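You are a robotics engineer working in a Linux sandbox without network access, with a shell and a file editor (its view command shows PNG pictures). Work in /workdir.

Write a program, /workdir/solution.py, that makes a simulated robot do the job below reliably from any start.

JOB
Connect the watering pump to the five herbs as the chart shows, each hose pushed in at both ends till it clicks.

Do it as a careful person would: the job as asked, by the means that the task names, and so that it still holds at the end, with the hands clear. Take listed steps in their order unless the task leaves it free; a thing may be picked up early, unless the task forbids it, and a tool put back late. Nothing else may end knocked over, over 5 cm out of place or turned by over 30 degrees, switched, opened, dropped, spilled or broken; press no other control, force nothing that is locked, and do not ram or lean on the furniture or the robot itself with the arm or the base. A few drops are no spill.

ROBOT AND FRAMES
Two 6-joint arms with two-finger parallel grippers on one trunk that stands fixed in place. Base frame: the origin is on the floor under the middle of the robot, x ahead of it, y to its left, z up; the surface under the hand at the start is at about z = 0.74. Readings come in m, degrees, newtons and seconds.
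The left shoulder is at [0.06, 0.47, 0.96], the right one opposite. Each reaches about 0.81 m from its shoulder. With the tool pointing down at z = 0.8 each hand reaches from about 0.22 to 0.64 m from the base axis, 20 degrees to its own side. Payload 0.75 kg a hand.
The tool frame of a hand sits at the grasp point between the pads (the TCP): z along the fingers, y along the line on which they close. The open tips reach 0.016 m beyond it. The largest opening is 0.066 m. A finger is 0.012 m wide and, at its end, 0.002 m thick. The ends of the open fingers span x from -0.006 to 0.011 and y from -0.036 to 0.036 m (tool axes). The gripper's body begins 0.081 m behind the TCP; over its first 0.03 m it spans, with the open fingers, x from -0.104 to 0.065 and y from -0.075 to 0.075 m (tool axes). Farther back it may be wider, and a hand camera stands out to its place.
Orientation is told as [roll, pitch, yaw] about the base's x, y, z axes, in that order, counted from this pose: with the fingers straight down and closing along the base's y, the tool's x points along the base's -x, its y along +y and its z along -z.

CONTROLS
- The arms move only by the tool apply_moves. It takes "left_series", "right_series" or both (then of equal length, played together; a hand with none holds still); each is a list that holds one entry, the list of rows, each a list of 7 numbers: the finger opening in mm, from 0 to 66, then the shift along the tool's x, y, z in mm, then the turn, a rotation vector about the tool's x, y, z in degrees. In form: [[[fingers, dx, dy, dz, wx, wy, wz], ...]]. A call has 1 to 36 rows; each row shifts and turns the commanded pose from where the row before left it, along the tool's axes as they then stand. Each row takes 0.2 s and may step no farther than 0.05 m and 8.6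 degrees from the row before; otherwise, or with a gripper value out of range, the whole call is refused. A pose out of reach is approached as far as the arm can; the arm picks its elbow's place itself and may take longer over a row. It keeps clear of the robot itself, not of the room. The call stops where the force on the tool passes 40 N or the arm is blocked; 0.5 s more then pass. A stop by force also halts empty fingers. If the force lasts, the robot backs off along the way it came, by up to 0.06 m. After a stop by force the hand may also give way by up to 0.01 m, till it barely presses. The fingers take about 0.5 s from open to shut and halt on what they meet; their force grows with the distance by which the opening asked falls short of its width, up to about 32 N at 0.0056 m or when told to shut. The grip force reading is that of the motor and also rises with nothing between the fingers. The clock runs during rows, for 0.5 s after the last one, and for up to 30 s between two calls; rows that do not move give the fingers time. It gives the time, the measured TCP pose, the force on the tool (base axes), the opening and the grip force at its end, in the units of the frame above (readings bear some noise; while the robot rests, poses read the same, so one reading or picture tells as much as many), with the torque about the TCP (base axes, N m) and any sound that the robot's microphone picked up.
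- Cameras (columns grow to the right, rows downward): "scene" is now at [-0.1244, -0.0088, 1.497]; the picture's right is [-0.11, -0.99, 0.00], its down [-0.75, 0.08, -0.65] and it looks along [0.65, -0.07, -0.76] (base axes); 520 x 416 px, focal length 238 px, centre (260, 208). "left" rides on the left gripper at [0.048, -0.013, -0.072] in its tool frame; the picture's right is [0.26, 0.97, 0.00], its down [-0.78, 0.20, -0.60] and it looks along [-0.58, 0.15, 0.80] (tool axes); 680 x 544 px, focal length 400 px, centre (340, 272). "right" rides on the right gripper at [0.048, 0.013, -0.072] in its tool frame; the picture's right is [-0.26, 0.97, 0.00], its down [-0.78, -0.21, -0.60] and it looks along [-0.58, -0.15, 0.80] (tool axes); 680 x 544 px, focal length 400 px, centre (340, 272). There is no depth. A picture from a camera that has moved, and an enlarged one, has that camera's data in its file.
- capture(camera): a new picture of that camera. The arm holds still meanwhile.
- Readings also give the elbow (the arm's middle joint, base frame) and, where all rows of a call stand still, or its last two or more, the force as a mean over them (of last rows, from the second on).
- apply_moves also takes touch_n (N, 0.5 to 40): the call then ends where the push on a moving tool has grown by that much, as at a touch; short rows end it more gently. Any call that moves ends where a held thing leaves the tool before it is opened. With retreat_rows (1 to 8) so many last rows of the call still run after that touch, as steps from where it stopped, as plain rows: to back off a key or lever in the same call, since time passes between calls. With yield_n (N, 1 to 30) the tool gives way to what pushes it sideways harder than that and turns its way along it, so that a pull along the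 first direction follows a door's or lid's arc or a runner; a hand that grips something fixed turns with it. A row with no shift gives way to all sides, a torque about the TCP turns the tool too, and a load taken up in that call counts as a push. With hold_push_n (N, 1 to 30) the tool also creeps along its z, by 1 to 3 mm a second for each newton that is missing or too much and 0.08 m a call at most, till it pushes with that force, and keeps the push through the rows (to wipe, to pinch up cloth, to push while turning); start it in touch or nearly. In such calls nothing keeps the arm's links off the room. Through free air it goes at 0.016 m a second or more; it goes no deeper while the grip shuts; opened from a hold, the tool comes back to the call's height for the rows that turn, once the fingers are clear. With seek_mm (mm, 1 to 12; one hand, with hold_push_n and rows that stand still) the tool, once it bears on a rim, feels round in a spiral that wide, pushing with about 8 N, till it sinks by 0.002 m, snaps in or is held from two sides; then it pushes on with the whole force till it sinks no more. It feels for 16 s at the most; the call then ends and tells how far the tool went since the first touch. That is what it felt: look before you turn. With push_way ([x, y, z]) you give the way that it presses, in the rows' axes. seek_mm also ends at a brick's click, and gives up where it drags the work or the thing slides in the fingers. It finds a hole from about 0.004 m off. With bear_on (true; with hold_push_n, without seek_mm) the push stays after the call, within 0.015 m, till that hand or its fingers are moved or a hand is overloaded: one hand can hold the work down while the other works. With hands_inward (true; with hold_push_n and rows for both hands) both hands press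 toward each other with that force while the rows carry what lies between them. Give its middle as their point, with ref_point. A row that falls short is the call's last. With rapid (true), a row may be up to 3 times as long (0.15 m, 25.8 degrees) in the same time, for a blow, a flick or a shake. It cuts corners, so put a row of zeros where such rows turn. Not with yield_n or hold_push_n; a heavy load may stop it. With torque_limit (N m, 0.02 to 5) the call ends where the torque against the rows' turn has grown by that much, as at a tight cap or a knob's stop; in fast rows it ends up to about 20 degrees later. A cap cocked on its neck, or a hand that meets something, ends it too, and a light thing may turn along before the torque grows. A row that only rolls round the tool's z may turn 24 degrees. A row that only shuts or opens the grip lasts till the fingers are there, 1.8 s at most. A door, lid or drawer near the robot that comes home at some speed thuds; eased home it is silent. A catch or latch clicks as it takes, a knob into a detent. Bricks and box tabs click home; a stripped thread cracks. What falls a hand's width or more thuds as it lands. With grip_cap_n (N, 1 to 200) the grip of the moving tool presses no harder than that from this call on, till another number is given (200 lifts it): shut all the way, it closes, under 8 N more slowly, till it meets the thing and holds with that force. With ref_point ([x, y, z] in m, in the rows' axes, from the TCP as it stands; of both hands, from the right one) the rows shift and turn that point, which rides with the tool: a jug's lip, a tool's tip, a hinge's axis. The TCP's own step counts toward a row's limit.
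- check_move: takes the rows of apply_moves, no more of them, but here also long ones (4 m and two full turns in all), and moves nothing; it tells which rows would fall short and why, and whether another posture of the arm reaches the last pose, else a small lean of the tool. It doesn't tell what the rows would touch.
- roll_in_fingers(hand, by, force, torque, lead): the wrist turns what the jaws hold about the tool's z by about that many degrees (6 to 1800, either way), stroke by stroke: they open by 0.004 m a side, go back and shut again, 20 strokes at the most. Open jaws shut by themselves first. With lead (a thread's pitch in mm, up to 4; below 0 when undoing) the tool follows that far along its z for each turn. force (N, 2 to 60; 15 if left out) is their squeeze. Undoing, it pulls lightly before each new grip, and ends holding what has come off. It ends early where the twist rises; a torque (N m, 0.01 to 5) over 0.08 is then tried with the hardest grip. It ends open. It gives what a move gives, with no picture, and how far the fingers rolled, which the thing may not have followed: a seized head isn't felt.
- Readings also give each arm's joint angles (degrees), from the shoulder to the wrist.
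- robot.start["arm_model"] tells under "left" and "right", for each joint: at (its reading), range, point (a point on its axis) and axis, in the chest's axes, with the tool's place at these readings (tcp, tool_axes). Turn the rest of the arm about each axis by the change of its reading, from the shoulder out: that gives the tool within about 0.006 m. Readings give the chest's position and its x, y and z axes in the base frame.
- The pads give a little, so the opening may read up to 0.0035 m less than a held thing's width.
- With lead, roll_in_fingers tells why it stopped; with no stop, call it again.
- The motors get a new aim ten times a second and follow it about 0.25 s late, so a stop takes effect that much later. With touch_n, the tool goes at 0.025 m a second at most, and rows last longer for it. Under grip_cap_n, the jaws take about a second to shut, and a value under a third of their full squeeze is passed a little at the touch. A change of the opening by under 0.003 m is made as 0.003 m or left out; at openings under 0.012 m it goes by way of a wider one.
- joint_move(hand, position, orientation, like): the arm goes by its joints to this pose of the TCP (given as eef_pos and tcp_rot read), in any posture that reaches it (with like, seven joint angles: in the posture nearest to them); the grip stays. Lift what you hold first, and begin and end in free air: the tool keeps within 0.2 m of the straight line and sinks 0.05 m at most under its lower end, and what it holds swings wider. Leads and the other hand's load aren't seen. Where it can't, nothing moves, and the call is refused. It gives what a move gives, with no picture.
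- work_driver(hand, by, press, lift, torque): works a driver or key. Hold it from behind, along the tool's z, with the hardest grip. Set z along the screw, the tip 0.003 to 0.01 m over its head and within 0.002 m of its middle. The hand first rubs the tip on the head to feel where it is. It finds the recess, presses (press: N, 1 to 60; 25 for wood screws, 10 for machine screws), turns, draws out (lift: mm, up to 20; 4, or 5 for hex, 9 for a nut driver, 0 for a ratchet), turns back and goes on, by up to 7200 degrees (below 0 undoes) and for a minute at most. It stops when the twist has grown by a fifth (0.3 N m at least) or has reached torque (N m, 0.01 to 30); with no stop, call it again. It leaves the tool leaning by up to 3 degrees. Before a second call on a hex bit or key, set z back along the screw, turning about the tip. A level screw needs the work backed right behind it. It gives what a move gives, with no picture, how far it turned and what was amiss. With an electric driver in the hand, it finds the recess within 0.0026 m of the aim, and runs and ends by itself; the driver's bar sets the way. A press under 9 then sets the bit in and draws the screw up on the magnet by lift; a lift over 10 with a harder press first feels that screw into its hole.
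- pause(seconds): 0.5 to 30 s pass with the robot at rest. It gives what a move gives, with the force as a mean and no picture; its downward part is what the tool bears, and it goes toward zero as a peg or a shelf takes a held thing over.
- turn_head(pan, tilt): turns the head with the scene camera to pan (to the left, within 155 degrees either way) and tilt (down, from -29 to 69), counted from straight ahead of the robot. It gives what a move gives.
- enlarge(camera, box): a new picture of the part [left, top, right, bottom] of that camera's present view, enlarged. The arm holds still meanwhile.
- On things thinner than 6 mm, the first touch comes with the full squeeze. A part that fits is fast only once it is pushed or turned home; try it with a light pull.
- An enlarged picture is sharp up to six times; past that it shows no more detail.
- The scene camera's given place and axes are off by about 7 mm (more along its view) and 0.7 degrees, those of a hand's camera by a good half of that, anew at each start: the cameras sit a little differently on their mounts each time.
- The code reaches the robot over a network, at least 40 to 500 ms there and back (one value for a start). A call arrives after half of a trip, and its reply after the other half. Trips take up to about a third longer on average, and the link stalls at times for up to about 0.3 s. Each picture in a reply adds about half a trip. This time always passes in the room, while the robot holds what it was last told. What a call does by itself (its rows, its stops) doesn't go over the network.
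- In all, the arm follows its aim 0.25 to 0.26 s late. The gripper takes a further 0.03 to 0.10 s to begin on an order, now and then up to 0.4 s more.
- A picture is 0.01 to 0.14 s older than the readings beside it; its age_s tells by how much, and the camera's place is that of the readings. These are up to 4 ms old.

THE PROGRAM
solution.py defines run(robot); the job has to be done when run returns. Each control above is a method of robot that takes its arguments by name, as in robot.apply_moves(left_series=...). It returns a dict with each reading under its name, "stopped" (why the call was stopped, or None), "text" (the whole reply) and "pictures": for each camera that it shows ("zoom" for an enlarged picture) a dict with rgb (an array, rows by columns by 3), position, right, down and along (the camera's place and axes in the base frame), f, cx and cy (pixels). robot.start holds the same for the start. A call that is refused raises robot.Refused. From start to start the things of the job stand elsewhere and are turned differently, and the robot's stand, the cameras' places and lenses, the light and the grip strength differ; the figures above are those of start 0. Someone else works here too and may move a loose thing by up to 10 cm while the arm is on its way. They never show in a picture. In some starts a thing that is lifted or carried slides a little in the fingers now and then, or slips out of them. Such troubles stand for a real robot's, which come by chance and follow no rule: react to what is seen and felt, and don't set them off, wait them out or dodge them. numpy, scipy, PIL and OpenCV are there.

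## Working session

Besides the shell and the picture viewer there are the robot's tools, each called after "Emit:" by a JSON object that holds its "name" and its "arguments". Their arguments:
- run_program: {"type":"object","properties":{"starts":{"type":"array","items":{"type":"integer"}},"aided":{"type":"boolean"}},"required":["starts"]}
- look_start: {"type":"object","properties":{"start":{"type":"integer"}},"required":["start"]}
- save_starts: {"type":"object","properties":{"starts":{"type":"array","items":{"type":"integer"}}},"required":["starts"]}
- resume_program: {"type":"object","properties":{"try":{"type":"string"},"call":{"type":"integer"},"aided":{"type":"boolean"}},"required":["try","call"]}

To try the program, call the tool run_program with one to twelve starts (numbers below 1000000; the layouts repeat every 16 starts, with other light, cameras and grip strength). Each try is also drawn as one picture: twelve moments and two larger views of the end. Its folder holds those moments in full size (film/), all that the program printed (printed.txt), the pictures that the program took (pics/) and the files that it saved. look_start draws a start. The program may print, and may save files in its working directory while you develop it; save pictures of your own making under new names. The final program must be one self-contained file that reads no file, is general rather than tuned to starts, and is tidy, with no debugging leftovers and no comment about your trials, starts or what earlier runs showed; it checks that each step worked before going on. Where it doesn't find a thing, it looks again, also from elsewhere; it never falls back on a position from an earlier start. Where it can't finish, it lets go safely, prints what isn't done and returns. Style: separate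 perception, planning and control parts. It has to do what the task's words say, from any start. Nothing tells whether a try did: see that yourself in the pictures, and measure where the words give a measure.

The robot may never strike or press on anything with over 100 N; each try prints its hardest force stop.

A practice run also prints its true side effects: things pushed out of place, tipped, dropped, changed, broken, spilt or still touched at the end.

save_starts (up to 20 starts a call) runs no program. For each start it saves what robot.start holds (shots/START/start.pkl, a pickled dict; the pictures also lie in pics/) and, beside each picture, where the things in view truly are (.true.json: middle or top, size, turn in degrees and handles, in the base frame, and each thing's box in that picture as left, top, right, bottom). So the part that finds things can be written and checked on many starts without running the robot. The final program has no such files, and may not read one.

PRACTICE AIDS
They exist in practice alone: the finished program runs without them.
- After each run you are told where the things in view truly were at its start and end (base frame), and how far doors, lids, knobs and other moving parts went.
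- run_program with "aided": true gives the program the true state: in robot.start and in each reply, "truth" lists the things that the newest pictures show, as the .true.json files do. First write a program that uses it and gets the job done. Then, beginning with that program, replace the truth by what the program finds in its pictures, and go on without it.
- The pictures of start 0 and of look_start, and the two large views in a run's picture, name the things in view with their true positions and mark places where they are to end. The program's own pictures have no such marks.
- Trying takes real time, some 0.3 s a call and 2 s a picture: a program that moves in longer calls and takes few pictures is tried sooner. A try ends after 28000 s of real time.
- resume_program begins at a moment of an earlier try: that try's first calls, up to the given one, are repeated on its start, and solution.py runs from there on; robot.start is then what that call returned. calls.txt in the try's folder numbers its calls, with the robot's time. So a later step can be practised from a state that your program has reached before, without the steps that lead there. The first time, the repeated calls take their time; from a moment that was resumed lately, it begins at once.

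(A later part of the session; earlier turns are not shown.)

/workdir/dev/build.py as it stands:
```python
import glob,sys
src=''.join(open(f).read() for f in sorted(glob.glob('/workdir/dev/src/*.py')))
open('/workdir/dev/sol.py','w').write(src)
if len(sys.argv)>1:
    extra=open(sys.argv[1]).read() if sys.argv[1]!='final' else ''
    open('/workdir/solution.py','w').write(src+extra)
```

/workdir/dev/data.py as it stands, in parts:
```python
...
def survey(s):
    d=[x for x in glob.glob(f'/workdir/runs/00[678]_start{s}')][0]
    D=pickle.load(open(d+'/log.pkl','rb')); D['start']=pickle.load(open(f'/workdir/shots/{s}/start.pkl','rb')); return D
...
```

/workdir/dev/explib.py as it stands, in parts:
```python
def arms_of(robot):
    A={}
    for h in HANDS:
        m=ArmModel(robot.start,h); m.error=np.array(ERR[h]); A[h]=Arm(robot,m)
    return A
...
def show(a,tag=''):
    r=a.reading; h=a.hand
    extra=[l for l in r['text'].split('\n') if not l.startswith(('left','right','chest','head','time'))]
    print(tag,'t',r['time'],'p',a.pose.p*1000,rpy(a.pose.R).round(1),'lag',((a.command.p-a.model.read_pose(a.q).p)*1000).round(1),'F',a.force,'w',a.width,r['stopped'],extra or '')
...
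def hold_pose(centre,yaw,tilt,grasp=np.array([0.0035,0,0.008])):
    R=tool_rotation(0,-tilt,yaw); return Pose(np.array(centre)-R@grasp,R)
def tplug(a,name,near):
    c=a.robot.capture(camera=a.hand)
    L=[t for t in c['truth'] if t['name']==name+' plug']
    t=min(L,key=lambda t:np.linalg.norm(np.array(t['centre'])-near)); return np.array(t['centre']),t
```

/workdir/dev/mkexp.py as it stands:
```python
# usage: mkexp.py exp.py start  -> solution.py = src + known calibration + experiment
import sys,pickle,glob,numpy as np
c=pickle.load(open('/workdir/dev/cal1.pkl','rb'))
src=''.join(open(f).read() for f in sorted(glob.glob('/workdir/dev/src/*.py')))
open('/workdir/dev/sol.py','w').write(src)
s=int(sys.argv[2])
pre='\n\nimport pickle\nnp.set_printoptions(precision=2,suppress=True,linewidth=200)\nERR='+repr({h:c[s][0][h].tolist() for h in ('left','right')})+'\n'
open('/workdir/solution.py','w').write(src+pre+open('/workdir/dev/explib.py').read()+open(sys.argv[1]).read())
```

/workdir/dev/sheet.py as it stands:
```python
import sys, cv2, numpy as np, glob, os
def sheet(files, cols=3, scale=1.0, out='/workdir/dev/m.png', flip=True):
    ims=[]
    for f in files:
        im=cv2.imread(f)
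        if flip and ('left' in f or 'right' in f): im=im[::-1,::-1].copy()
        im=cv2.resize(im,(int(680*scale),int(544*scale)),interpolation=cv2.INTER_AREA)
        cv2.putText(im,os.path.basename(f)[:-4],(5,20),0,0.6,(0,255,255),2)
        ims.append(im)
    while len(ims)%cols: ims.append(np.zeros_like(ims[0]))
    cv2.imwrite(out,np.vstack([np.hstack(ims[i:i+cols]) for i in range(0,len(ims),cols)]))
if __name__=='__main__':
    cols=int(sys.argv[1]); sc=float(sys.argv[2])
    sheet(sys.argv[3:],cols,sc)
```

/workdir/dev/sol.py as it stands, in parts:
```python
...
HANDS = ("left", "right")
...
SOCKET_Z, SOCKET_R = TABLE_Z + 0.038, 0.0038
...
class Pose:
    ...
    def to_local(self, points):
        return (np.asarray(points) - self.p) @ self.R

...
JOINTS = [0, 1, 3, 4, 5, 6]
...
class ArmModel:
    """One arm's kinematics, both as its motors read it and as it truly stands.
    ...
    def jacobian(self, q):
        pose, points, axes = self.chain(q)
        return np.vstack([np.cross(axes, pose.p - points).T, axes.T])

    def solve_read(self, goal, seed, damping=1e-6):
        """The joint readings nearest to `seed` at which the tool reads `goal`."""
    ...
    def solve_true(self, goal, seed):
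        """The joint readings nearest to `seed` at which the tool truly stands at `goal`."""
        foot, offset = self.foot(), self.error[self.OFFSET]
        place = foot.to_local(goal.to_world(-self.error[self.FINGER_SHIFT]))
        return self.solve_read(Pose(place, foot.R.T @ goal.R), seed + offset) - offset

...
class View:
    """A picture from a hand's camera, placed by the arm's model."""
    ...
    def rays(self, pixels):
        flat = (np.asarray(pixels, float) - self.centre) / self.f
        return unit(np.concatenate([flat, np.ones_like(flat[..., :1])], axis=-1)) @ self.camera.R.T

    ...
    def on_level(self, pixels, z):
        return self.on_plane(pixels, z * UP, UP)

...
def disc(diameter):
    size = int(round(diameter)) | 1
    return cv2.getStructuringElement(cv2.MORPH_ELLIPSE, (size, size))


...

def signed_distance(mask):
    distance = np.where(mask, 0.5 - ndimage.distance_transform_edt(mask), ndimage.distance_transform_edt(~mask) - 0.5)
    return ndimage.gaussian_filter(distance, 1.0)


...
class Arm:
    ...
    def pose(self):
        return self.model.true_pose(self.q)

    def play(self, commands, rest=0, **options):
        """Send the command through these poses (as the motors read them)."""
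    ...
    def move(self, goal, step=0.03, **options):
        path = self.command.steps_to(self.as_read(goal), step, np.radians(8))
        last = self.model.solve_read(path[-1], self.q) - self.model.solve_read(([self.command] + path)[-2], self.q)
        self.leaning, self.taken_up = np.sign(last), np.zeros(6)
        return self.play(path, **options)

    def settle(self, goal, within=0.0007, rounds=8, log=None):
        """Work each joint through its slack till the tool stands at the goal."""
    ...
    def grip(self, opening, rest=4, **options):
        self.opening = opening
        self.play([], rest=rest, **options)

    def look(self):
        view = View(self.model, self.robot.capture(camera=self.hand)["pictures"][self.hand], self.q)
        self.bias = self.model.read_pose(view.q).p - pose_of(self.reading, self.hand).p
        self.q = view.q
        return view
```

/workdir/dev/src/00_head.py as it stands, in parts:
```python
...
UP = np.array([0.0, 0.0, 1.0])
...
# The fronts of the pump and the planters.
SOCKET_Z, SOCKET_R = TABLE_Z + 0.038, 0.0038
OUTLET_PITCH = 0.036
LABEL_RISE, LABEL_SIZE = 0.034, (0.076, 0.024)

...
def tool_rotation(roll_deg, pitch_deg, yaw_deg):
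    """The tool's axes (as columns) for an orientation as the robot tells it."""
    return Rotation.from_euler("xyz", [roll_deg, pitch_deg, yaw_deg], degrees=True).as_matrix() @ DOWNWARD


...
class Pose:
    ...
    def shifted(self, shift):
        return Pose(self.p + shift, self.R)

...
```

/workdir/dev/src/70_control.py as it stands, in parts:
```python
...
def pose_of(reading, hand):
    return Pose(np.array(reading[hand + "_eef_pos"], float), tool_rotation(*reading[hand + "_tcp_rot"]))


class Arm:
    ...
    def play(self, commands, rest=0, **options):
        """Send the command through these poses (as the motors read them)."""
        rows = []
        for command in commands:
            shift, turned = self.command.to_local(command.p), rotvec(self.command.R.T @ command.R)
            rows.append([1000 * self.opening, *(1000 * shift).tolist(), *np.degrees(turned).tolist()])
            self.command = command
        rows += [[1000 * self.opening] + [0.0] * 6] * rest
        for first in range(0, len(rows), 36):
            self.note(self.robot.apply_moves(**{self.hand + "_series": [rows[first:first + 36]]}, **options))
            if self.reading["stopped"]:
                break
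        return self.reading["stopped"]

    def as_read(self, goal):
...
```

```bash
cd /workdir && ls runs/010_start0/pics | grep png | tr '\n' ' ' && python3 dev/sheet.py 3 0.72 $(ls runs/010_start0/pics/*.png | grep -v 000_ | sed -n '2p;3p;4p;6p;9p;17p'); head -30 runs/010_start0/printed.txt | cut -c1-170
```

```text
000_left.png 000_right.png 000_scene.png 004_left.png 040_left.png 043_left.png 046_right.png 048_right.png 050_right.png 053_right.png 055_right.png 057_right.png 060_right.png 062_right.png 064_right.png 067_right.png 069_right.png 071_right.png 074_right.png 076_right.png [-0.07 -0.28  0.08  0.1  -0.03 -0.31] [-0.39  0.4   0.17 -0.5   0.13  0.19] [ 0.35 -0.1   1.56] [0.2 0.6 0.4 0.1 0.1 0.1]
[-0.05 -0.26  0.05  0.1  -0.41 -0.39] [-0.45 -0.46  0.22 -0.31 -0.24  0.1 ] [ 1.15 -1.19  1.04] [0.2 0.6 0.4 0.1 0.1 0.1]
[ 0.09 -0.08 -0.02 -0.17  0.33 -0.38] [-0.36 -0.83  0.2  -0.42  0.09  0.12] [-0.33  0.38  1.1 ] [0.2  1.05 0.4  0.07 0.1  0.1 ]
[ 0.12 -0.04  0.01  0.02 -0.09 -0.42] [-0.04 -0.88  0.23 -0.47  0.1   0.07] [-0.23 -1.02  0.17] [0.2  1.05 0.4  0.04 0.01 0.1 ]
[-0.01  0.01  0.07 -0.01 -0.21 -0.4 ] [ 0.05 -0.86  0.29 -0.5  -0.17  0.09] [ 0.15 -0.11 -0.54] [0.34 1.05 0.4  0.04 0.01 0.1 ]
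[-0.1   0.31 -0.12  0.1   0.15  0.46] [-0.04  0.49 -0.23 -0.4  -0.07  0.1 ] [-0.36  0.94 -1.67] [0.34 1.15 0.4  0.04 0.14 0.1 ]
[-0.08  0.08  0.04 -0.17 -0.11  0.58] [-0.46  0.57 -0.39 -0.52 -0.04  0.22] [ 0.55  0.84 -0.68] [0.34 1.15 0.58 0.   0.02 0.1 ]
[-0.08  0.08  0.04 -0.12 -0.07  0.46] [-0.64  0.66  0.22 -0.68 -0.16  0.1 ] [ 0.35  0.84 -0.68] [0.34 1.15 0.58 0.   0.02 0.1 ]
[-0.11  0.13 -0.12  0.09  0.15  0.59] [-0.85  0.79  0.31 -0.65 -0.06  0.23] [ 0.14  0.65 -0.48] [0.34 1.15 0.59 0.11 0.02 0.1 ]
[-0.11  0.14 -0.11  0.05  0.11  0.52] [-1.05  0.93 -0.4  -0.49  0.1   0.16] [ 0.24  0.64 -0.58] [0.34 1.15 0.59 0.11 0.02 0.1 ]
[-0.04  0.13 -0.05 -0.13  0.08  0.59] [-1.2   1.06 -0.65 -0.67  0.22  0.22] [ 0.26  0.74 -0.57] [0.6  1.15 0.81 0.11 0.02 0.1 ]
[-0.06 -0.11  0.37 -0.17 -0.48  0.54] [-1.25  0.95 -0.28 -0.83 -0.21  0.18] [ 0.05  0.83 -0.69] [0.6  1.15 0.81 0.11 0.   0.1 ]
[-0.03 -0.04  0.26 -0.18 -0.33  0.66] [-1.28 -0.24  0.79 -1.02 -0.59  0.3 ] [ 0.06  0.73 -0.68] [0.6  1.01 0.91 0.11 0.3  0.1 ]
down t 25.9 p [390.95 248.56 758.41] [  0.4 -25.   91.4] lag [ 5.3 10.7 -0.5] F [ 0.6 -5.4  2.8] w 0.0396 None 
[ 0.18 -0.11 -0.07  0.07  0.46  0.02] [-0.26  0.65 -0.65 -1.25  0.02  0.98] [-0.71 -0.21  0.95] [0.6  1.01 0.91 0.11 0.3  0.1 ]
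[-0.21 -0.11  0.16  0.58 -0.17 -0.48] [ 0.13 -0.48 -0.5  -0.74  0.15  0.48] [-0.29  1.09 -0.12] [0.33 1.01 0.91 0.11 0.11 0.1 ]
[-0.14  0.13 -0.23 -0.13  0.24 -0.54] [-0.34 -0.65  0.18 -0.76  0.28  0.42] [1.56 0.92 0.03] [0.4  1.11 0.58 0.   0.   0.1 ]
[-0.04  0.08 -0.26  0.01 -0.11 -0.69] [-0.39  0.53 -0.66 -0.62  0.22  0.27] [ 1.47 -1.19  0.59] [0.4  1.   0.58 0.   0.   0.1 ]
[ 0.01 -0.02  0.16 -0.11 -0.1  -0.44] [-0.38  0.51 -0.7  -0.74  0.07  0.52] [-0.63  0.39 -0.49] [0.4  1.   0.74 0.   0.   0.1 ]
[-0.02 -0.05  0.1   0.11  0.18 -0.69] [-0.4   0.47  0.15 -0.52  0.2   0.27] [-0.65  1.1  -0.17] [0.4  1.   0.72 0.   0.01 0.1 ]
[ 0.03 -0.02  0.06 -0.41 -0.42 -0.27] [-0.35 -0.55  0.21 -1.04 -0.17  0.69] [ 0.49 -1.21  0.29] [0.4  0.87 0.72 0.   0.   0.1 ]
[-0.07 -0.01  0.09 -0.33 -0.31 -0.07] [-0.02 -0.54  0.31 -1.42 -0.53  0.89] [ 0.58 -0.01  0.  ] [0.28 0.87 0.72 0.   0.3  0.1 ]
pre t 50.8 p [431.21 206.5  786.73] [  0.  -24.8   1.3] lag [ 2.  -0.7  4. ] F [ 2.2 -1.9 -2.6] w 0.0147 None 
[0.43 0.2  0.78]
[-0.06  0.3  -0.3   0.2   0.45  0.04] [-0.36  0.63 -0.71 -1.22  0.22  0.83] [ 0.47  0.98 -1.38] [0.29 1.   0.87 0.   0.3  0.05]
[ 0.08  0.   -0.02  0.1   0.03  0.16] [-0.29  0.63 -0.74 -1.13  0.25  0.95] [-0.4  -0.53 -0.01] [0.29 1.   0.87 0.   0.3  0.05]
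pre t 54.2 p [442.62 207.04 788.73] [  0.1 -24.9   1.2] lag [ 5.1  1.1 -1.1] F [-4.6  3.8  2.4] w 0.0147 None 
[0.45 0.2  0.78]
0 t 56.0 p [445.4  207.16 789.03] [  0.  -25.    1.6] lag [ 5.3  1.  -1.4] F [-4.2  4.3  1.7] w 0.0147 None 
     [449. 202. 778.] 56.0 90
```

View /workdir/dev/m.png

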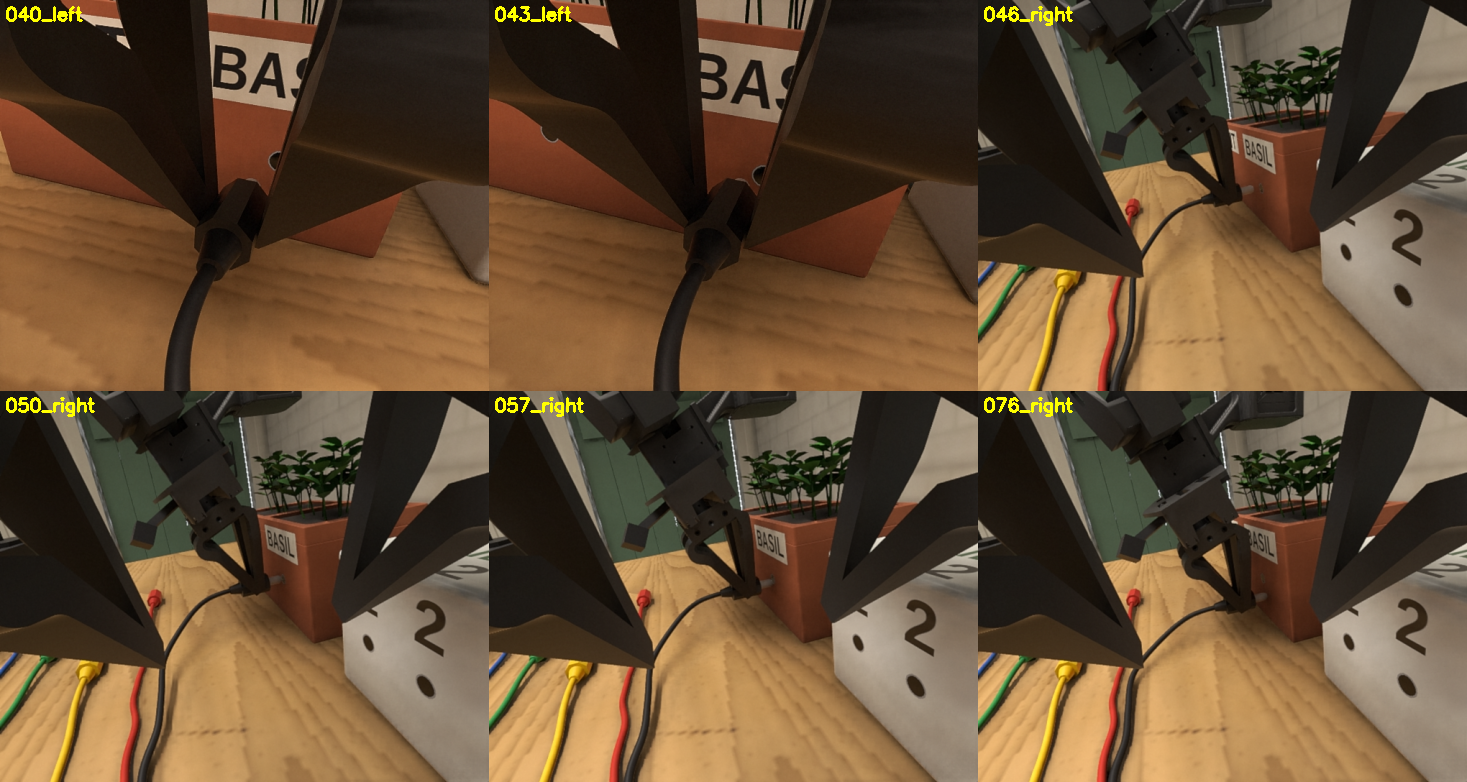

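```bash
cd /workdir && cat > dev/src/40_sockets.py <<'E'


# ================================================== perception: sockets

def dark_spots(view):
    """The pixels of the round dark spots that would be of a socket's size at a socket's height."""
    level = np.log(cv2.GaussianBlur(view.rgb[..., 0].astype(np.float32), (0, 0), 0.8) + 8.0)
    depth = cv2.morphologyEx(level, cv2.MORPH_BLACKHAT, disc(31))
    parts, count = ndimage.label(depth > 0.45)
    spots = []
    for index, box in enumerate(ndimage.find_objects(parts), 1):
        part = parts[box] == index
        core = ndimage.binary_fill_holes(part & (depth[box] > 0.55 * depth[box][part].max()))
        pixels = np.argwhere(core)[:, ::-1] + [box[1].start, box[0].start]
        if len(pixels) < 10 or not view.clear[box].all():
            continue
        middle, radii = pixels.mean(axis=0), 2 * np.sqrt(np.linalg.eigvalsh(np.cov(pixels.T)) + 0.05)
        if view.rays(middle)[2] > -0.15:
            continue
        radius = radii[1] / view.f * view.camera.to_local(view.on_level(middle, SOCKET_Z))[2]
        if len(pixels) > 0.9 * np.pi * radii.prod() and radii[0] > 0.3 * radii[1] and 0.7 < radius / SOCKET_R < 1.45:
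            spots.append(middle)
    return np.reshape(spots, (-1, 2))


def meeting_point(origins, rays):
    """The point nearest to all the rays, and its distance from each."""
    across = np.eye(3) - rays[:, :, None] * rays[:, None, :]
    point = np.linalg.lstsq(across.sum(axis=0), np.einsum("nij,nj->i", across, origins), rcond=None)[0]
    return point, np.linalg.norm(np.einsum("nij,nj->ni", across, point - origins), axis=1)
E
python3 dev/build.py; cat > dev/common.py <<'E'
import sys,time; sys.path.insert(0,'/workdir/dev')
from sol import *; from data import *
np.set_printoptions(precision=2,suppress=True,linewidth=200)
CAL=pickle.load(open('/workdir/dev/cal1.pkl','rb'))
def load(s):
    D=survey(s); models={h:ArmModel(D['start'],h) for h in HANDS}
    for h in HANDS: models[h].error=CAL[s][0][h]
    V=[View(models[e['cam']],e['pic'],np.radians(e['r'][e['cam']+'_joint angles'])[JOINTS]) for e in D['log']]
    for v in V: v.clear=cv2.erode((~CAL[s][1][v.model.hand]).astype(np.uint8),disc(7))
    return D,models,V
def save(im,name='m.png'): cv2.imwrite('/workdir/dev/'+name,im[...,::-1] if im.ndim==3 else im)
E
cat > dev/t2.py <<'E'
from common import *
from scipy.cluster.hierarchy import fclusterdata
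ims=[]
for s in range(16):
    D,models,V=load(s); P=[];O=[];Rr=[]
    for v in V:
        px=dark_spots(v)
        if len(px): P+=list(v.on_level(px,SOCKET_Z)); Rr+=list(v.rays(px)); O+=[v.camera.p]*len(px)
    P=np.array(P);O=np.array(O);Rr=np.array(Rr); k=(P[:,0]<0.7)&(abs(P[:,1])<.7); P,O,Rr=P[k],O[k],Rr[k]
    lab=fclusterdata(P,0.005,'distance',method='single'); out=[]
    for l in set(lab):
        m=lab==l
        if m.sum()>=2: p,d=meeting_point(O[m],Rr[m]); out.append((P[m].mean(0)[1],m.sum(),P[m].mean(0)*1000,p*1000,d.max()*1000))
    print(s,len(P),len(out),[o[1] for o in sorted(out,key=lambda o:-o[0])], np.median([o[3][2] for o in out]).round(1))
    if s==0:
        for o in sorted(out,key=lambda o:-o[0]): print(*o[1:])
    im=np.full((170,470,3),255,np.uint8)
    for p in P: cv2.circle(im,(int(235-p[1]*380),int((0.7-p[0])*380)),1,(200,0,0),-1)
    cv2.putText(im,str(s),(3,15),0,.5,(0,0,0)); ims.append(cv2.copyMakeBorder(im,1,1,1,1,0))
save(np.vstack([np.hstack(ims[i:i+4]) for i in range(0,16,4)]))
E
cd dev && python3 t2.py
```

```text
0 58 10 [np.int64(4), np.int64(5), np.int64(3), np.int64(2), np.int64(4), np.int64(2), np.int64(4), np.int64(4), np.int64(3), np.int64(4)] 780.0
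4 [479.26 300.79 778.  ] [477.09 299.7  780.36] 0.3207326861826166
5 [480.95 200.83 778.  ] [478.52 199.68 780.03] 0.09397990057020243
3 [482.01  76.76 778.  ] [480.29  76.72 779.82] 0.1951313770820539
2 [482.93  40.43 778.  ] [481.12  40.55 779.51] 0.041362814470822885
4 [483.36   4.6  778.  ] [481.06   4.62 779.93] 0.2348301210602921
2 [483.55 -31.37 778.  ] [481.09 -31.52 780.04] 0.3498182898859738
4 [483.63 -67.34 778.  ] [481.72 -67.37 780.13] 0.5047628461088102
4 [ 485.5  -191.16  778.  ] [ 483.28 -190.37  779.96] 0.5086481224465175
3 [ 486.79 -291.22  778.  ] [ 484.35 -290.41  780.22] 0.1456940190719261
4 [ 487.64 -392.2   778.  ] [ 485.82 -390.48  780.07] 0.24915145545119996
1 50 10 [np.int64(4), np.int64(4), np.int64(4), np.int64(4), np.int64(4), np.int64(5), np.int64(5), np.int64(4), np.int64(3), np.int64(3)] 780.2
2 63 10 [np.int64(4), np.int64(3), np.int64(5), np.int64(3), np.int64(3), np.int64(4), np.int64(4), np.int64(5), np.int64(3), np.int64(3)] 779.9
3 75 10 [np.int64(3), np.int64(4), np.int64(4), np.int64(5), np.int64(5), np.int64(3), np.int64(4), np.int64(5), np.int64(3), np.int64(4)] 779.9
4 64 10 [np.int64(4), np.int64(6), np.int64(4), np.int64(4), np.int64(4), np.int64(4), np.int64(5), np.int64(4), np.int64(3), np.int64(3)] 780.1
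5 48 10 [np.int64(3), np.int64(2), np.int64(4), np.int64(4), np.int64(4), np.int64(4), np.int64(4), np.int64(4), np.int64(4), np.int64(5)] 780.1
6 72 11 [np.int64(4), np.int64(4), np.int64(4), np.int64(5), np.int64(4), np.int64(5), np.int64(4), np.int64(4), np.int64(2), np.int64(4), np.int64(4)] 779.9
7 59 10 [np.int64(5), np.int64(3), np.int64(4), np.int64(5), np.int64(4), np.int64(5), np.int64(3), np.int64(5), np.int64(4), np.int64(2)] 780.2
8 57 11 [np.int64(3), np.int64(4), np.int64(4), np.int64(4), np.int64(4), np.int64(2), np.int64(3), np.int64(5), np.int64(4), np.int64(2), np.int64(2)] 780.0
9 69 10 [np.int64(3), np.int64(3), np.int64(3), np.int64(3), np.int64(3), np.int64(4), np.int64(3), np.int64(3), np.int64(4), np.int64(5)] 780.2
10 71 11 [np.int64(3), np.int64(4), np.int64(3), np.int64(3), np.int64(4), np.int64(3), np.int64(2), np.int64(3), np.int64(4), np.int64(4), np.int64(5)] 780.0
11 59 11 [np.int64(4), np.int64(3), np.int64(2), np.int64(5), np.int64(3), np.int64(2), np.int64(3), np.int64(4), np.int64(5), np.int64(3), np.int64(4)] 780.1
12 73 10 [np.int64(4), np.int64(4), np.int64(3), np.int64(4), np.int64(4), np.int64(3), np.int64(3), np.int64(4), np.int64(4), np.int64(3)] 779.9
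13 63 11 [np.int64(3), np.int64(5), np.int64(4), np.int64(2), np.int64(4), np.int64(4), np.int64(4), np.int64(5), np.int64(3), np.int64(4), np.int64(2)] 780.0
14 59 11 [np.int64(4), np.int64(2), np.int64(5), np.int64(4), np.int64(5), np.int64(5), np.int64(6), np.int64(6), np.int64(4), np.int64(6), np.int64(4)] 780.1
15 68 10 [np.int64(3), np.int64(3), np.int64(3), np.int64(5), np.int64(4), np.int64(4), np.int64(3), np.int64(4), np.int64(4), np.int64(5)] 780.2
```

View /workdir/dev/m.png

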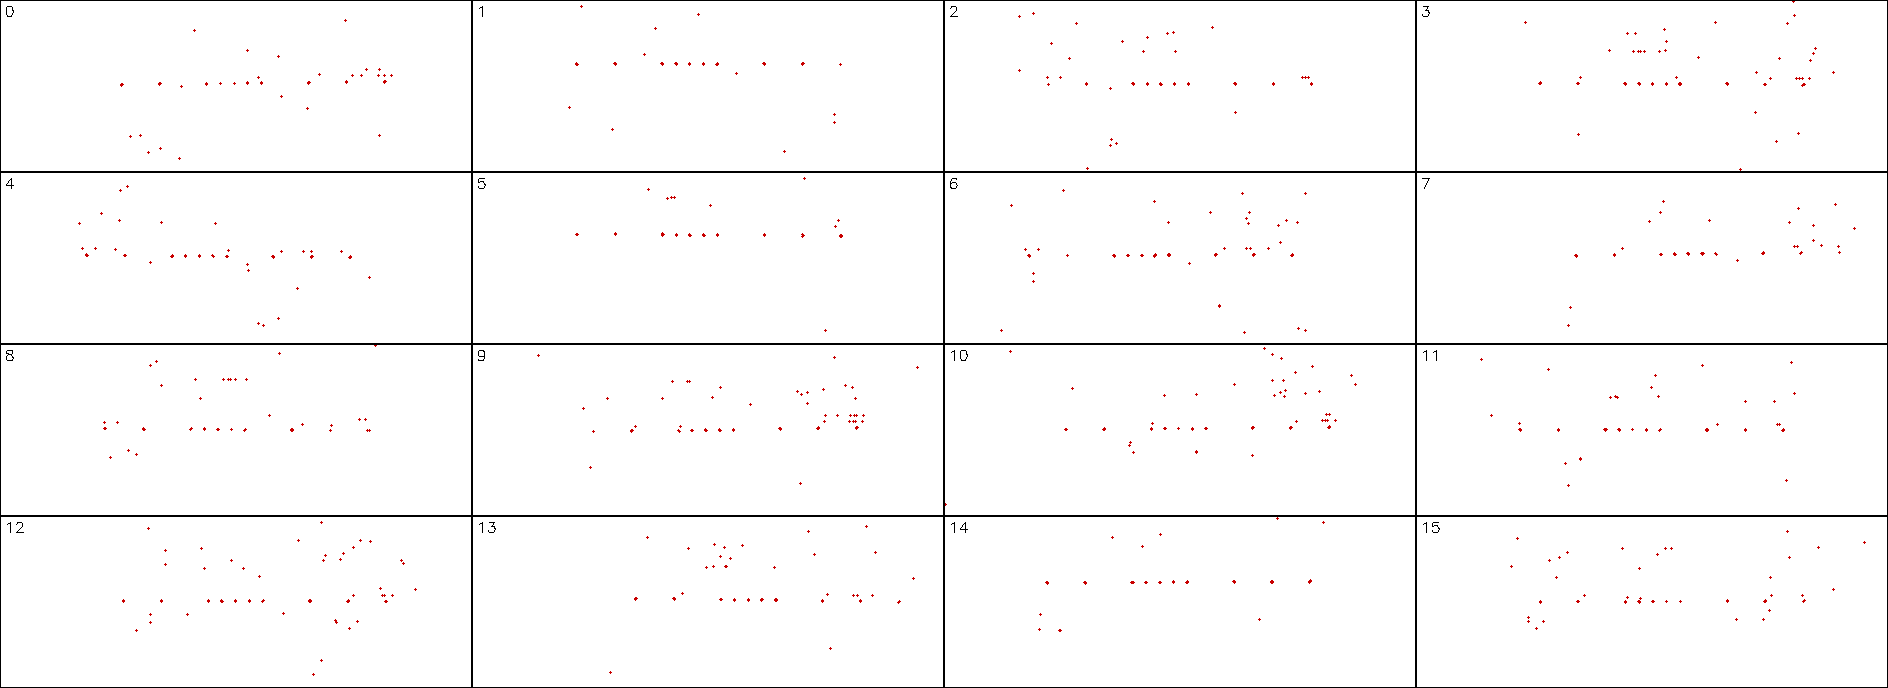

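```bash
cd /workdir && sed -i 's/TABLE_Z + 0.038, 0.0038/TABLE_Z + 0.040, 0.0038/; s/LABEL_RISE, LABEL_SIZE = 0.034/LABEL_RISE, LABEL_SIZE = 0.032/' dev/src/00_head.py && cat >> dev/explib.py <<'E'
def to_basil(robot):
    A=arms_of(robot); a=A['left']; b=A['right']
    b.move(Pose(np.array([0.3,-0.42,1.02]),tool_rotation(0,0,0)))
    e=np.array([-0.001,0.0045,0])
    c=np.array([0.392,0.248,0.748])+e; g=hold_pose(c-[0,0.003,0],92,25)
    a.opening=0.04
    a.move(g.shifted(UP*0.1)); a.look()
    a.move(g.shifted(UP*0.025),step=0.015); a.settle(g.shifted(UP*0.02),within=0.001)
    a.settle(g.shifted(UP*0.003),within=0.001); show(a,'down')
    a.grip(0.0)
    a.move(g.shifted(UP*0.08),step=0.015)
    s=np.array([0.4785,0.1997,SOCKET_Z])
    pre=hold_pose(s-[0.045,0,0],1,25)
    a.move(pre.shifted([-0.03,0,0.04]))
    b.move(Pose(np.array([0.42,0.05,0.83]),tool_rotation(0,-35,90)),step=0.03)
    a.move(pre,step=0.01); a.settle(pre); show(a,'pre'); p,t=tplug(a,'black',s); print(p*1000,(p+e-a.pose.p)*1000)
    off=p+e-a.pose.p; off[1]=0
    return a,b,s,Pose(s-off,pre.R)
E
cat > dev/e1.py <<'E'
def run(robot):
    a,b,s,at=to_basil(robot)
    a.settle(at.shifted([-0.031,0,0]),within=0.0005); show(a,'pre'); p,t=tplug(a,'black',s); print(p*1000)
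    for i in range(14):
        a.play([a.command.shifted([0.003,0,0])],rest=1); show(a,i); p,t=tplug(b,'black',s); print('    ',p*1000,t['yaw'],t['tilt'],a.reading['left_moment'],np.degrees(a.model.solve_read(a.command,a.q)-a.q))
    print(a.reading.keys())
E
python3 dev/mkexp.py dev/e1.py 0
```

```text
(no output)
```

Emit:
{"name": "run_program", "arguments": {"starts": [0], "aided": true}}

```text
start 0: the program ran to its end; ended at 79 s after 62 calls; force stops 0; side effects: hose black a is still touched; picture: runs/011_start0/film.png
truly, at the start (base frame, m): red hose middle [0.392, 0.049, 0.744]; red plug middle [0.351, 0.32, 0.748], turned 5.0 degrees; red plug middle [0.438, -0.221, 0.748], turned 19.0 degrees; blue hose middle [0.219, 0.039, 0.743]; blue plug middle [0.215, 0.318, 0.748], turned 16.0 degrees; blue plug middle [0.224, -0.239, 0.748], turned 34.0 degrees; yellow hose middle [0.319, -0.089, 0.743]; yellow plug middle [0.305, 0.189, 0.748], turned 18.0 degrees; yellow plug middle [0.333, -0.368, 0.748], turned 26.0 degrees; black hose middle [0.38, -0.028, 0.743]; black plug middle [0.392, 0.248, 0.748], turned 27.0 degrees; black plug middle [0.391, -0.304, 0.748], turned 19.0 degrees; green hose middle [0.252, -0.039, 0.743]; green plug middle [0.259, 0.24, 0.748], turned 17.0 degrees; green plug middle [0.245, -0.317, 0.748], turned 15.0 degrees
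truly, at the end (base frame, m): red hose middle [0.371, 0.048, 0.744]; red plug middle [0.349, 0.322, 0.748], turned -1.0 degrees; red plug middle [0.441, -0.219, 0.748], turned 18.0 degrees; blue hose middle [0.219, 0.039, 0.743]; blue plug middle [0.215, 0.318, 0.748], turned 16.0 degrees; blue plug middle [0.224, -0.239, 0.748], turned 34.0 degrees; yellow hose middle [0.319, -0.089, 0.743]; yellow plug middle [0.305, 0.189, 0.748], turned 18.0 degrees; yellow plug middle [0.333, -0.368, 0.748], turned 26.0 degrees; black hose middle [0.383, -0.022, 0.743]; black plug middle [0.462, 0.194, 0.767], turned 0.0 degrees; black plug middle [0.389, -0.297, 0.748], turned 0.0 degrees; green hose middle [0.252, -0.039, 0.743]; green plug middle [0.259, 0.24, 0.748], turned 17.0 degrees; green plug middle [0.245, -0.317, 0.748], turned 15.0 degrees; watering chart middle [0.792, -0.078, 0.873], turned -99.0 degrees
.54  0.58 -0.69 -1.3  -0.38  0.6 ]
4 t 62.8 p [451.51 198.16 791.26] [  0.3 -24.5   0.9] lag [10.1  1.2 -0.5] F [-11.4   7.6   6.1] w 0.0147 None 
     [456. 193. 779.] 84.0 90 [-0.06, -0.11, 0.09] [-0.79  0.84 -1.17 -1.14 -0.38  0.08]
5 t 64.6 p [451.68 198.17 791.27] [  0.4 -24.3   1. ] lag [12.9  1.2 -0.5] F [-15.5  10.3   9.2] w 0.0147 None 
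     [456. 193. 779.] 110.0 90 [-0.02, -0.14, 0.15] [-1.04  1.05 -1.52 -1.17 -0.58 -0.25]
6 t 66.4 p [451.74 198.18 790.77] [  0.7 -24.    0.7] lag [15.8  1.2  0. ] F [-18.7  11.2  11.7] w 0.0147 None 
     [456. 193. 779.] 15.0 91 [-0.04, -0.21, 0.16] [-1.28  1.19 -1.8  -1.33 -0.83 -0.1 ]
7 t 68.1 p [452.4  198.   786.68] [  1.  -23.5   0.6] lag [18.1  1.4  4.1] F [-20.9  11.2   8.7] w 0.0147 None 
     [456. 193. 775.] -4.0 99 [-0.04, -0.14, 0.16] [-1.45  0.71 -1.79 -1.5  -0.95 -0.14]
8 t 69.8 p [453.24 198.11 784.27] [  1.2 -23.1   0.4] lag [20.2  1.3  6.5] F [-21.4  11.3   7.8] w 0.0147 None 
     [456. 193. 773.] -3.0 105 [-0.04, -0.14, 0.17] [-1.57  0.51 -1.9  -1.73 -1.06 -0.03]
9 t 71.5 p [454.18 198.52 782.25] [  1.4 -22.8   0.2] lag [22.2  0.9  8.5] F [-21.8  10.9   6.6] w 0.0147 None 
     [459. 195. 771.] -1.0 112 [-0.09, -0.17, 0.11] [-1.62  0.44 -2.19 -1.86 -0.93  0.13]
10 t 73.2 p [457.04 199.35 781.25] [  1.5 -22.7   0.4] lag [22.3  0.1  9.5] F [-23.3  12.5   6.3] w 0.0147 None 
     [459. 194. 771.] 0.0 114 [-0.13, -0.11, 0.16] [-1.58  0.33 -2.21 -1.75 -1.03 -0.13]
11 t 74.9 p [457.81 199.37 779.86] [  1.7 -22.4   0.4] lag [24.5  0.1 10.9] F [-25.   12.7   6.8] w 0.0147 None 
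     [460. 194. 769.] 0.0 117 [-0.09, -0.1, 0.22] [-1.75  0.28 -2.36 -1.81 -1.24 -0.29]
12 t 76.7 p [458.66 199.28 778.64] [  1.8 -22.1   0.2] lag [26.6  0.2 12.1] F [-25.1  12.6   6.1] w 0.0147 None 
     [460. 194. 769.] 0.0 120 [-0.14, -0.14, 0.15] [-1.86  0.28 -2.58 -2.03 -1.26 -0.06]
13 t 78.4 p [460.72 199.   776.93] [  1.9 -21.9   0.2] lag [27.5  0.5 13.8] F [-27.2  13.4   6.5] w 0.015 None 
     [462. 194. 767.] 0.0 125 [-0.18, -0.14, 0.13] [-1.94  0.08 -2.55 -2.06 -1.33 -0.15]
dict_keys(['stopped', 'text', 'time', 'left_eef_pos', 'left_tcp_rot', 'left_wrist_force', 'left_moment', 'left_grip_width', 'left_grasp_force', 'left_joint angles', 'left_elbow', 'right_eef_pos', 'right_tcp_rot', 'right_wrist_force', 'right_moment', 'right_grip_width', 'right_grasp_force', 'right_joint angles', 'right_elbow', "left joints allow a turn about the tool's z of", 'chest position', 'chest axes', 'head pan, tilt', 'truth', 'pictures'])
```

```bash
cd /workdir && head -16 runs/011_start0/printed.txt | cut -c1-170; python3 - <<'E'
import cv2,glob,numpy as np
fs=sorted(glob.glob('runs/011_start0/pics/*_right.png'))[1:]
ims=[cv2.resize(cv2.imread(f)[::-1,::-1][215:325,300:440],None,fx=2.6,fy=2.6,interpolation=cv2.INTER_CUBIC) for f in fs[:12]]
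l=sorted(glob.glob('runs/011_start0/pics/*_left.png'))[-2:]
ls=[cv2.resize(cv2.imread(f)[::-1,::-1][170:390,220:500],(364,286),interpolation=cv2.INTER_CUBIC) for f in l]
ims=ls+ims[:10]
cv2.imwrite('dev/m.png',np.vstack([np.hstack(ims[i:i+4]) for i in range(0,12,4)]))
E
```

```text
down t 18.0 p [390.75 249.16 760.1 ] [ -0.2 -24.7  92.1] lag [2.2 0.6 4.8] F [ 3.3 -4.5 -3.1] w 0.04 None 
pre t 41.8 p [432.35 200.34 788.93] [  0.4 -24.9   0.3] lag [ 2.3 -2.1 -0.1] F [-3.9  4.   3.2] w 0.0147 None 
[437. 196. 777.] [  3.65   0.16 -11.93]
pre t 54.0 p [444.04 201.27 791.84] [  0.1 -24.9   1.2] lag [ 2.7 -2.  -1. ] F [-4.8  4.3  0.7] w 0.0147 None 
[449. 196. 780.]
0 t 55.8 p [445.63 199.78 790.72] [  0.1 -24.9   1. ] lag [ 4.1 -0.5  0.1] F [-3.8  4.1  1.3] w 0.0147 None 
     [450. 195. 779.] 20.0 90 [-0.06, -0.06, -0.02] [-0.13  0.37 -0.52 -1.06 -0.08  0.56]
1 t 57.5 p [447.69 198.21 791.38] [  0.  -24.8   0.8] lag [ 5.   1.1 -0.6] F [-4.3  4.2  1.2] w 0.0147 None 
     [453. 193. 779.] 20.0 90 [-0.03, -0.04, 0.04] [-0.31  0.47 -0.52 -1.24 -0.07  0.77]
2 t 59.3 p [450.65 198.54 792.07] [  0.1 -24.8   0.8] lag [ 5.   0.8 -1.3] F [-4.6  4.5  2. ] w 0.0147 None 
     [455. 193. 780.] 22.0 90 [-0.06, -0.02, 0.0] [-0.32  0.56 -0.51 -1.25 -0.25  0.8 ]
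3 t 61.0 p [451.42 198.16 791.27] [  0.3 -24.6   0.8] lag [ 7.2  1.2 -0.5] F [-6.   2.9  3.7] w 0.0147 None 
     [456. 193. 779.] 75.0 90 [0.1, 0.06, 0.14] [-0.54  0.58 -0.69 -1.3  -0.38  0.6 ]
4 t 62.8 p [451.51 198.16 791.26] [  0.3 -24.5   0.9] lag [10.1  1.2 -0.5] F [-11.4   7.6   6.1] w 0.0147 None 
     [456. 193. 779.] 84.0 90 [-0.06, -0.11, 0.09] [-0.79  0.84 -1.17 -1.14 -0.38  0.08]
5 t 64.6 p [451.68 198.17 791.27] [  0.4 -24.3   1. ] lag [12.9  1.2 -0.5] F [-15.5  10.3   9.2] w 0.0147 None 
```

View /workdir/dev/m.png

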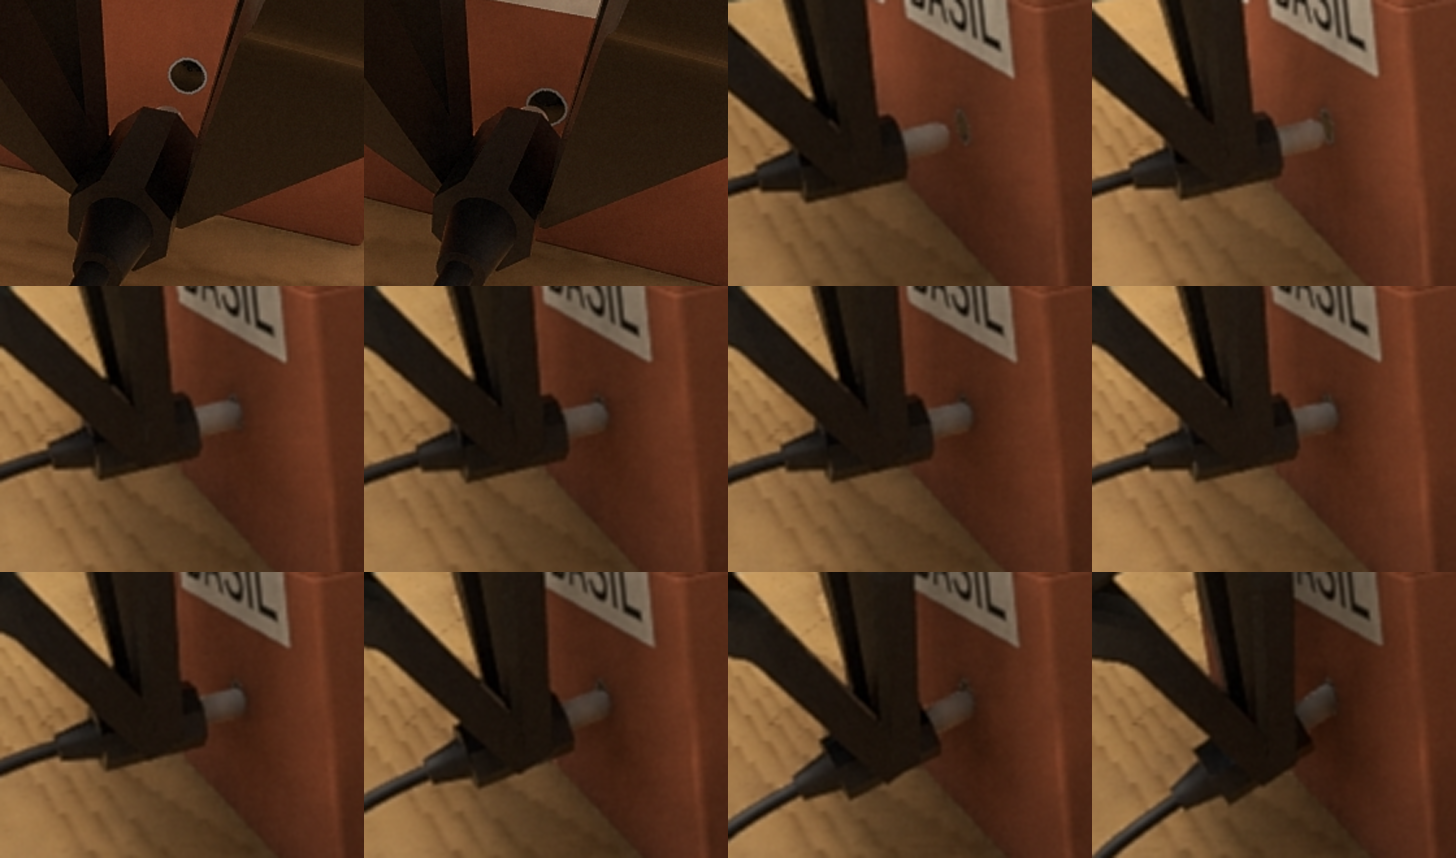

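```bash
cd /workdir && cat > dev/t3.py <<'E'
from common import *
import re
D=survey(0); m=ArmModel(D['start'],'left'); m.error=CAL[0][0]['left']
L=open('/workdir/runs/011_start0/printed.txt').read().split('\n')[4:]
T=[];G=[]
num=lambda s:np.array([float(x) for x in re.findall(r'-?\d+\.?\d*',s)])
for a,b in zip(L[0:28:2],L[1:28:2]):
    A=[num(x) for x in re.findall(r'\[([^\]]*)\]',a)]; B=[num(x) for x in re.findall(r'\[([^\]]*)\]',b)]
    q=m.solve_true(Pose(A[0]/1000,tool_rotation(*A[1])),np.radians([35,20,70,-20,70,30]))
    T.append(-m.jacobian(q).T@np.r_[A[3],B[1]]); G.append(np.radians(B[2]))
T=np.array(T);G=np.array(G); print(np.degrees(q))
for j in range(6):
    k,c=np.polyfit(G[:,j],T[:,j],1); print(j,'K %.1f zero-lag %.2f deg'%(k,np.degrees(-c/k)),'res %.2f'%np.std(T[:,j]-k*G[:,j]-c),T[[0,6,-1],j])
E
python3 dev/t3.py
cat > dev/e1.py <<'E'
def run(robot):
    a,b,s,at=to_basil(robot)
    a.settle(at.shifted([-0.031,0,0]),within=0.0005); show(a,'pre'); p,t=tplug(a,'black',s); print(p*1000)
    for i in range(2):
        a.play([a.command.shifted([0.003,0,0])],rest=1); show(a,i); p,t=tplug(b,'black',s); print('    ',p*1000,t['yaw'],t['tilt'])
    way=a.pose.R.T@np.array([1,0.017,0])
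    a.play([],rest=5,hold_push_n=15,seek_mm=3,push_way=way.tolist()); show(a,'seek'); p,t=tplug(b,'black',s); print('    ',p*1000,t['yaw'],t['tilt']); tplug(a,'black',s)
    a.play([],rest=2); show(a,'after'); p,t=tplug(b,'black',s); print('    ',p*1000,t['yaw'],t['tilt'])
    print(a.reading['text'])
E
python3 dev/mkexp.py dev/e1.py 0
```

```text
Traceback (most recent call last):
  File "/workdir/dev/t3.py", line 9, in <module>
    q=m.solve_true(Pose(A[0]/1000,tool_rotation(*A[1])),np.radians([35,20,70,-20,70,30]))
                                                 ~^^^
IndexError: list index out of range
```

Emit:
{"name": "run_program", "arguments": {"starts": [0], "aided": true}}

```text
start 0: the program ran to its end; ended at 65 s after 43 calls; force stops 0; side effects: hose black a is still touched; picture: runs/012_start0/film.png
truly, at the start (base frame, m): red hose middle [0.392, 0.049, 0.744]; red plug middle [0.351, 0.32, 0.748], turned 5.0 degrees; red plug middle [0.438, -0.221, 0.748], turned 19.0 degrees; blue hose middle [0.219, 0.039, 0.743]; blue plug middle [0.215, 0.318, 0.748], turned 16.0 degrees; blue plug middle [0.224, -0.239, 0.748], turned 34.0 degrees; yellow hose middle [0.319, -0.089, 0.743]; yellow plug middle [0.305, 0.189, 0.748], turned 18.0 degrees; yellow plug middle [0.333, -0.368, 0.748], turned 26.0 degrees; black hose middle [0.38, -0.028, 0.743]; black plug middle [0.392, 0.248, 0.748], turned 27.0 degrees; black plug middle [0.391, -0.304, 0.748], turned 19.0 degrees; green hose middle [0.252, -0.039, 0.743]; green plug middle [0.259, 0.24, 0.748], turned 17.0 degrees; green plug middle [0.245, -0.317, 0.748], turned 15.0 degrees
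truly, at the end (base frame, m): red hose middle [0.37, 0.047, 0.744]; red plug middle [0.349, 0.322, 0.748], turned -2.0 degrees; red plug middle [0.441, -0.22, 0.748], turned 17.0 degrees; blue hose middle [0.219, 0.039, 0.743]; blue plug middle [0.224, -0.239, 0.748], turned 34.0 degrees; yellow hose middle [0.319, -0.089, 0.743]; yellow plug middle [0.305, 0.189, 0.748], turned 18.0 degrees; yellow plug middle [0.333, -0.368, 0.748], turned 26.0 degrees; black hose middle [0.385, -0.021, 0.75]; black plug middle [0.468, 0.195, 0.781], turned 158.0 degrees; black plug middle [0.389, -0.296, 0.748], turned 0.0 degrees; green hose middle [0.252, -0.039, 0.743]; green plug middle [0.259, 0.24, 0.748], turned 17.0 degrees; green plug middle [0.245, -0.317, 0.748], turned 15.0 degrees; watering chart middle [0.792, -0.078, 0.873], turned -99.0 degrees
down t 24.6 p [390.65 249.66 759.52] [  0.  -24.9  92. ] lag [2.1 3.8 3.1] F [ 4.2 -4.  -2.6] w 0.04 None 
pre t 41.8 p [433.26 200.33 788.46] [  0.1 -24.9   1.3] lag [ 1.7 -0.9  5.7] F [ 2.  -0.5 -2.1] w 0.0147 None 
[438. 196. 777.] [  3.74   0.17 -11.46]
pre t 53.1 p [443.43 200.06 791.12] [ -0.2 -24.8   1.2] lag [3.5 1.7 4. ] F [ 0.9 -2.5 -1.9] w 0.0147 None 
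[447. 195. 779.]
0 t 54.9 p [444.08 201.67 791.21] [ -0.  -24.6   1.2] lag [5.8 0.1 3.9] F [-1.1  0.9 -0.8] w 0.0147 None 
     [448. 197. 779.] -154.0 90
1 t 56.6 p [447.91 201.61 793.06] [ -0.2 -24.7   1.2] lag [4.9 0.2 2. ] F [-4.4  2.3  1. ] w 0.0147 None 
     [452. 197. 782.] -112.0 90
seek t 62.1 p [464.51 199.93 792.26] [  0.9 -23.1   0.4] lag [-12.1   2.1   2.7] F [-1.9  1.5  1.2] w 0.0147 stopped in row 5 (left hand): it sank and bears again, or is held from two sides; the commanded pose is now the measured one ['the left tool went since the first touch: [0.0051, 0.0, 0.0002]', 'heard: snap', 'stopped in row 5 (left hand): it sank and bears again, or is held from two sides; the commanded pose is now the measured one']
     [468. 195. 781.] 159.0 88
after t 64.3 p [464.49 199.93 792.25] [  0.9 -23.    0.4] lag [-12.1   2.1   2.7] F [-1.5  0.5 -0.1] w 0.0147 None 
     [468. 195. 781.] 158.0 88
time: 64.3
left_eef_pos: [0.464, 0.1938, 0.7932]
left_tcp_rot: [0.6, -23.1, -2.7]
left_wrist_force: [-1.5, 0.5, -0.1]
left_mean force: [-1.06, 0.95, -0.2]
left_moment: [-0.05, -0.08, -0.02]
left_grip_width: 0.0147
left_grasp_force: 31.9
left_joint angles: [40.2, 31.8, 0.0, 101.8, -28.4, 31.2, 60.0]
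left_elbow: [0.2189, 0.3352, 1.1841]
right_eef_pos: [0.4194, 0.0429, 0.831]
right_tcp_rot: [-0.7, -34.7, 94.6]
right_wrist_force: [0.4, -1.5, 0.2]
right_mean force: [-0.25, -0.64, -0.12]
right_moment: [0.01, -0.05, -0.04]
right_grip_width: 0.066
right_grasp_force: 0.0
right_joint angles: [47.5, 49.0, 0.0, 63.9, 34.1, 46.8, -66.3]
right_elbow: [0.239, -0.2739, 1.1121]
left joints allow a turn about the tool's z of: [230.0, -110.0]
chest position: [0.0001, 0.0001, 0.9601]
chest axes: [[1.0, 0.0, 0.0], [0.0, 1.0, 0.0], [0.0, 0.0, 1.0]]
head pan, tilt: [-6.0, 49.2]
```

```bash
cd /workdir && sed -i 's/split(.\\n.)\[4:\]/split("\\n")[5:]/' dev/t3.py && python3 dev/t3.py; python3 - <<'E'
p='/workdir/dev/src/70_control.py'; s=open(p).read()
s=s.replace('''            if self.reading["stopped"]:
                break
''','''            if self.reading["stopped"]:
                self.command = pose_of(self.reading, self.hand)
                break
''')
open(p,'w').write(s)
E
cat > dev/e1.py <<'E'
def run(robot):
    a,b,s,at=to_basil(robot)
    def st(tag):
        p,t=tplug(b,'black',s); r=a.reading
        print(tag,r['time'],p*1000,t['tilt'],'tcp',(a.pose.p*1000).round(1),'F',a.force,[l[:75] for l in r['text'].split('\n') if l.startswith(('the left','heard','stopped'))])
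    for dy,dz in ((0,0),(0,-3),(-3,0),(3,2),(0,4)):
        a.settle(at.shifted([-0.029,dy/1000,dz/1000]),within=0.001); st(f'pre {dy} {dz}')
        way=a.pose.R.T@np.array([1,0.017,0])
        a.play([],rest=3,hold_push_n=15,seek_mm=5,push_way=way.tolist()); st(' seek')
        for i in range(10):
            a.play([a.command.shifted([-0.005,0,0])],rest=1)
            if a.pose.p[0]<0.455: break
            F=a.force
        print('  pulled',i,F); st(' out')
        a.move(at.shifted([-0.04,0,0]),step=0.01)
    a.settle(at.shifted([-0.029,0,0]),within=0.001)
    a.play([],rest=3,hold_push_n=15,seek_mm=5,push_way=way.tolist()); st(' seek')
    a.grip(0.026); st('open'); a.look(); a.move(a.pose.shifted([-0.01,0,0.03]),step=0.01); st('away'); a.look()
E
python3 dev/mkexp.py dev/e1.py 0
```

```text
[ 40.62  33.84 101.43 -28.66  31.26  60.96]
0 K 80.6 zero-lag -0.60 deg res 0.22 [ 0.5  -0.66 -2.05]
1 K 215.2 zero-lag 0.61 deg res 0.33 [-0.24  2.14 -1.99]
2 K 216.2 zero-lag -0.11 deg res 0.54 [-1.79 -5.13 -9.74]
3 K 83.7 zero-lag -0.92 deg res 0.19 [-0.12 -0.75 -1.62]
4 K 160.0 zero-lag 0.21 deg res 0.27 [-0.88 -2.92 -4.28]
5 K 9.5 zero-lag 0.94 deg res 0.03 [-0.01 -0.16 -0.19]
```

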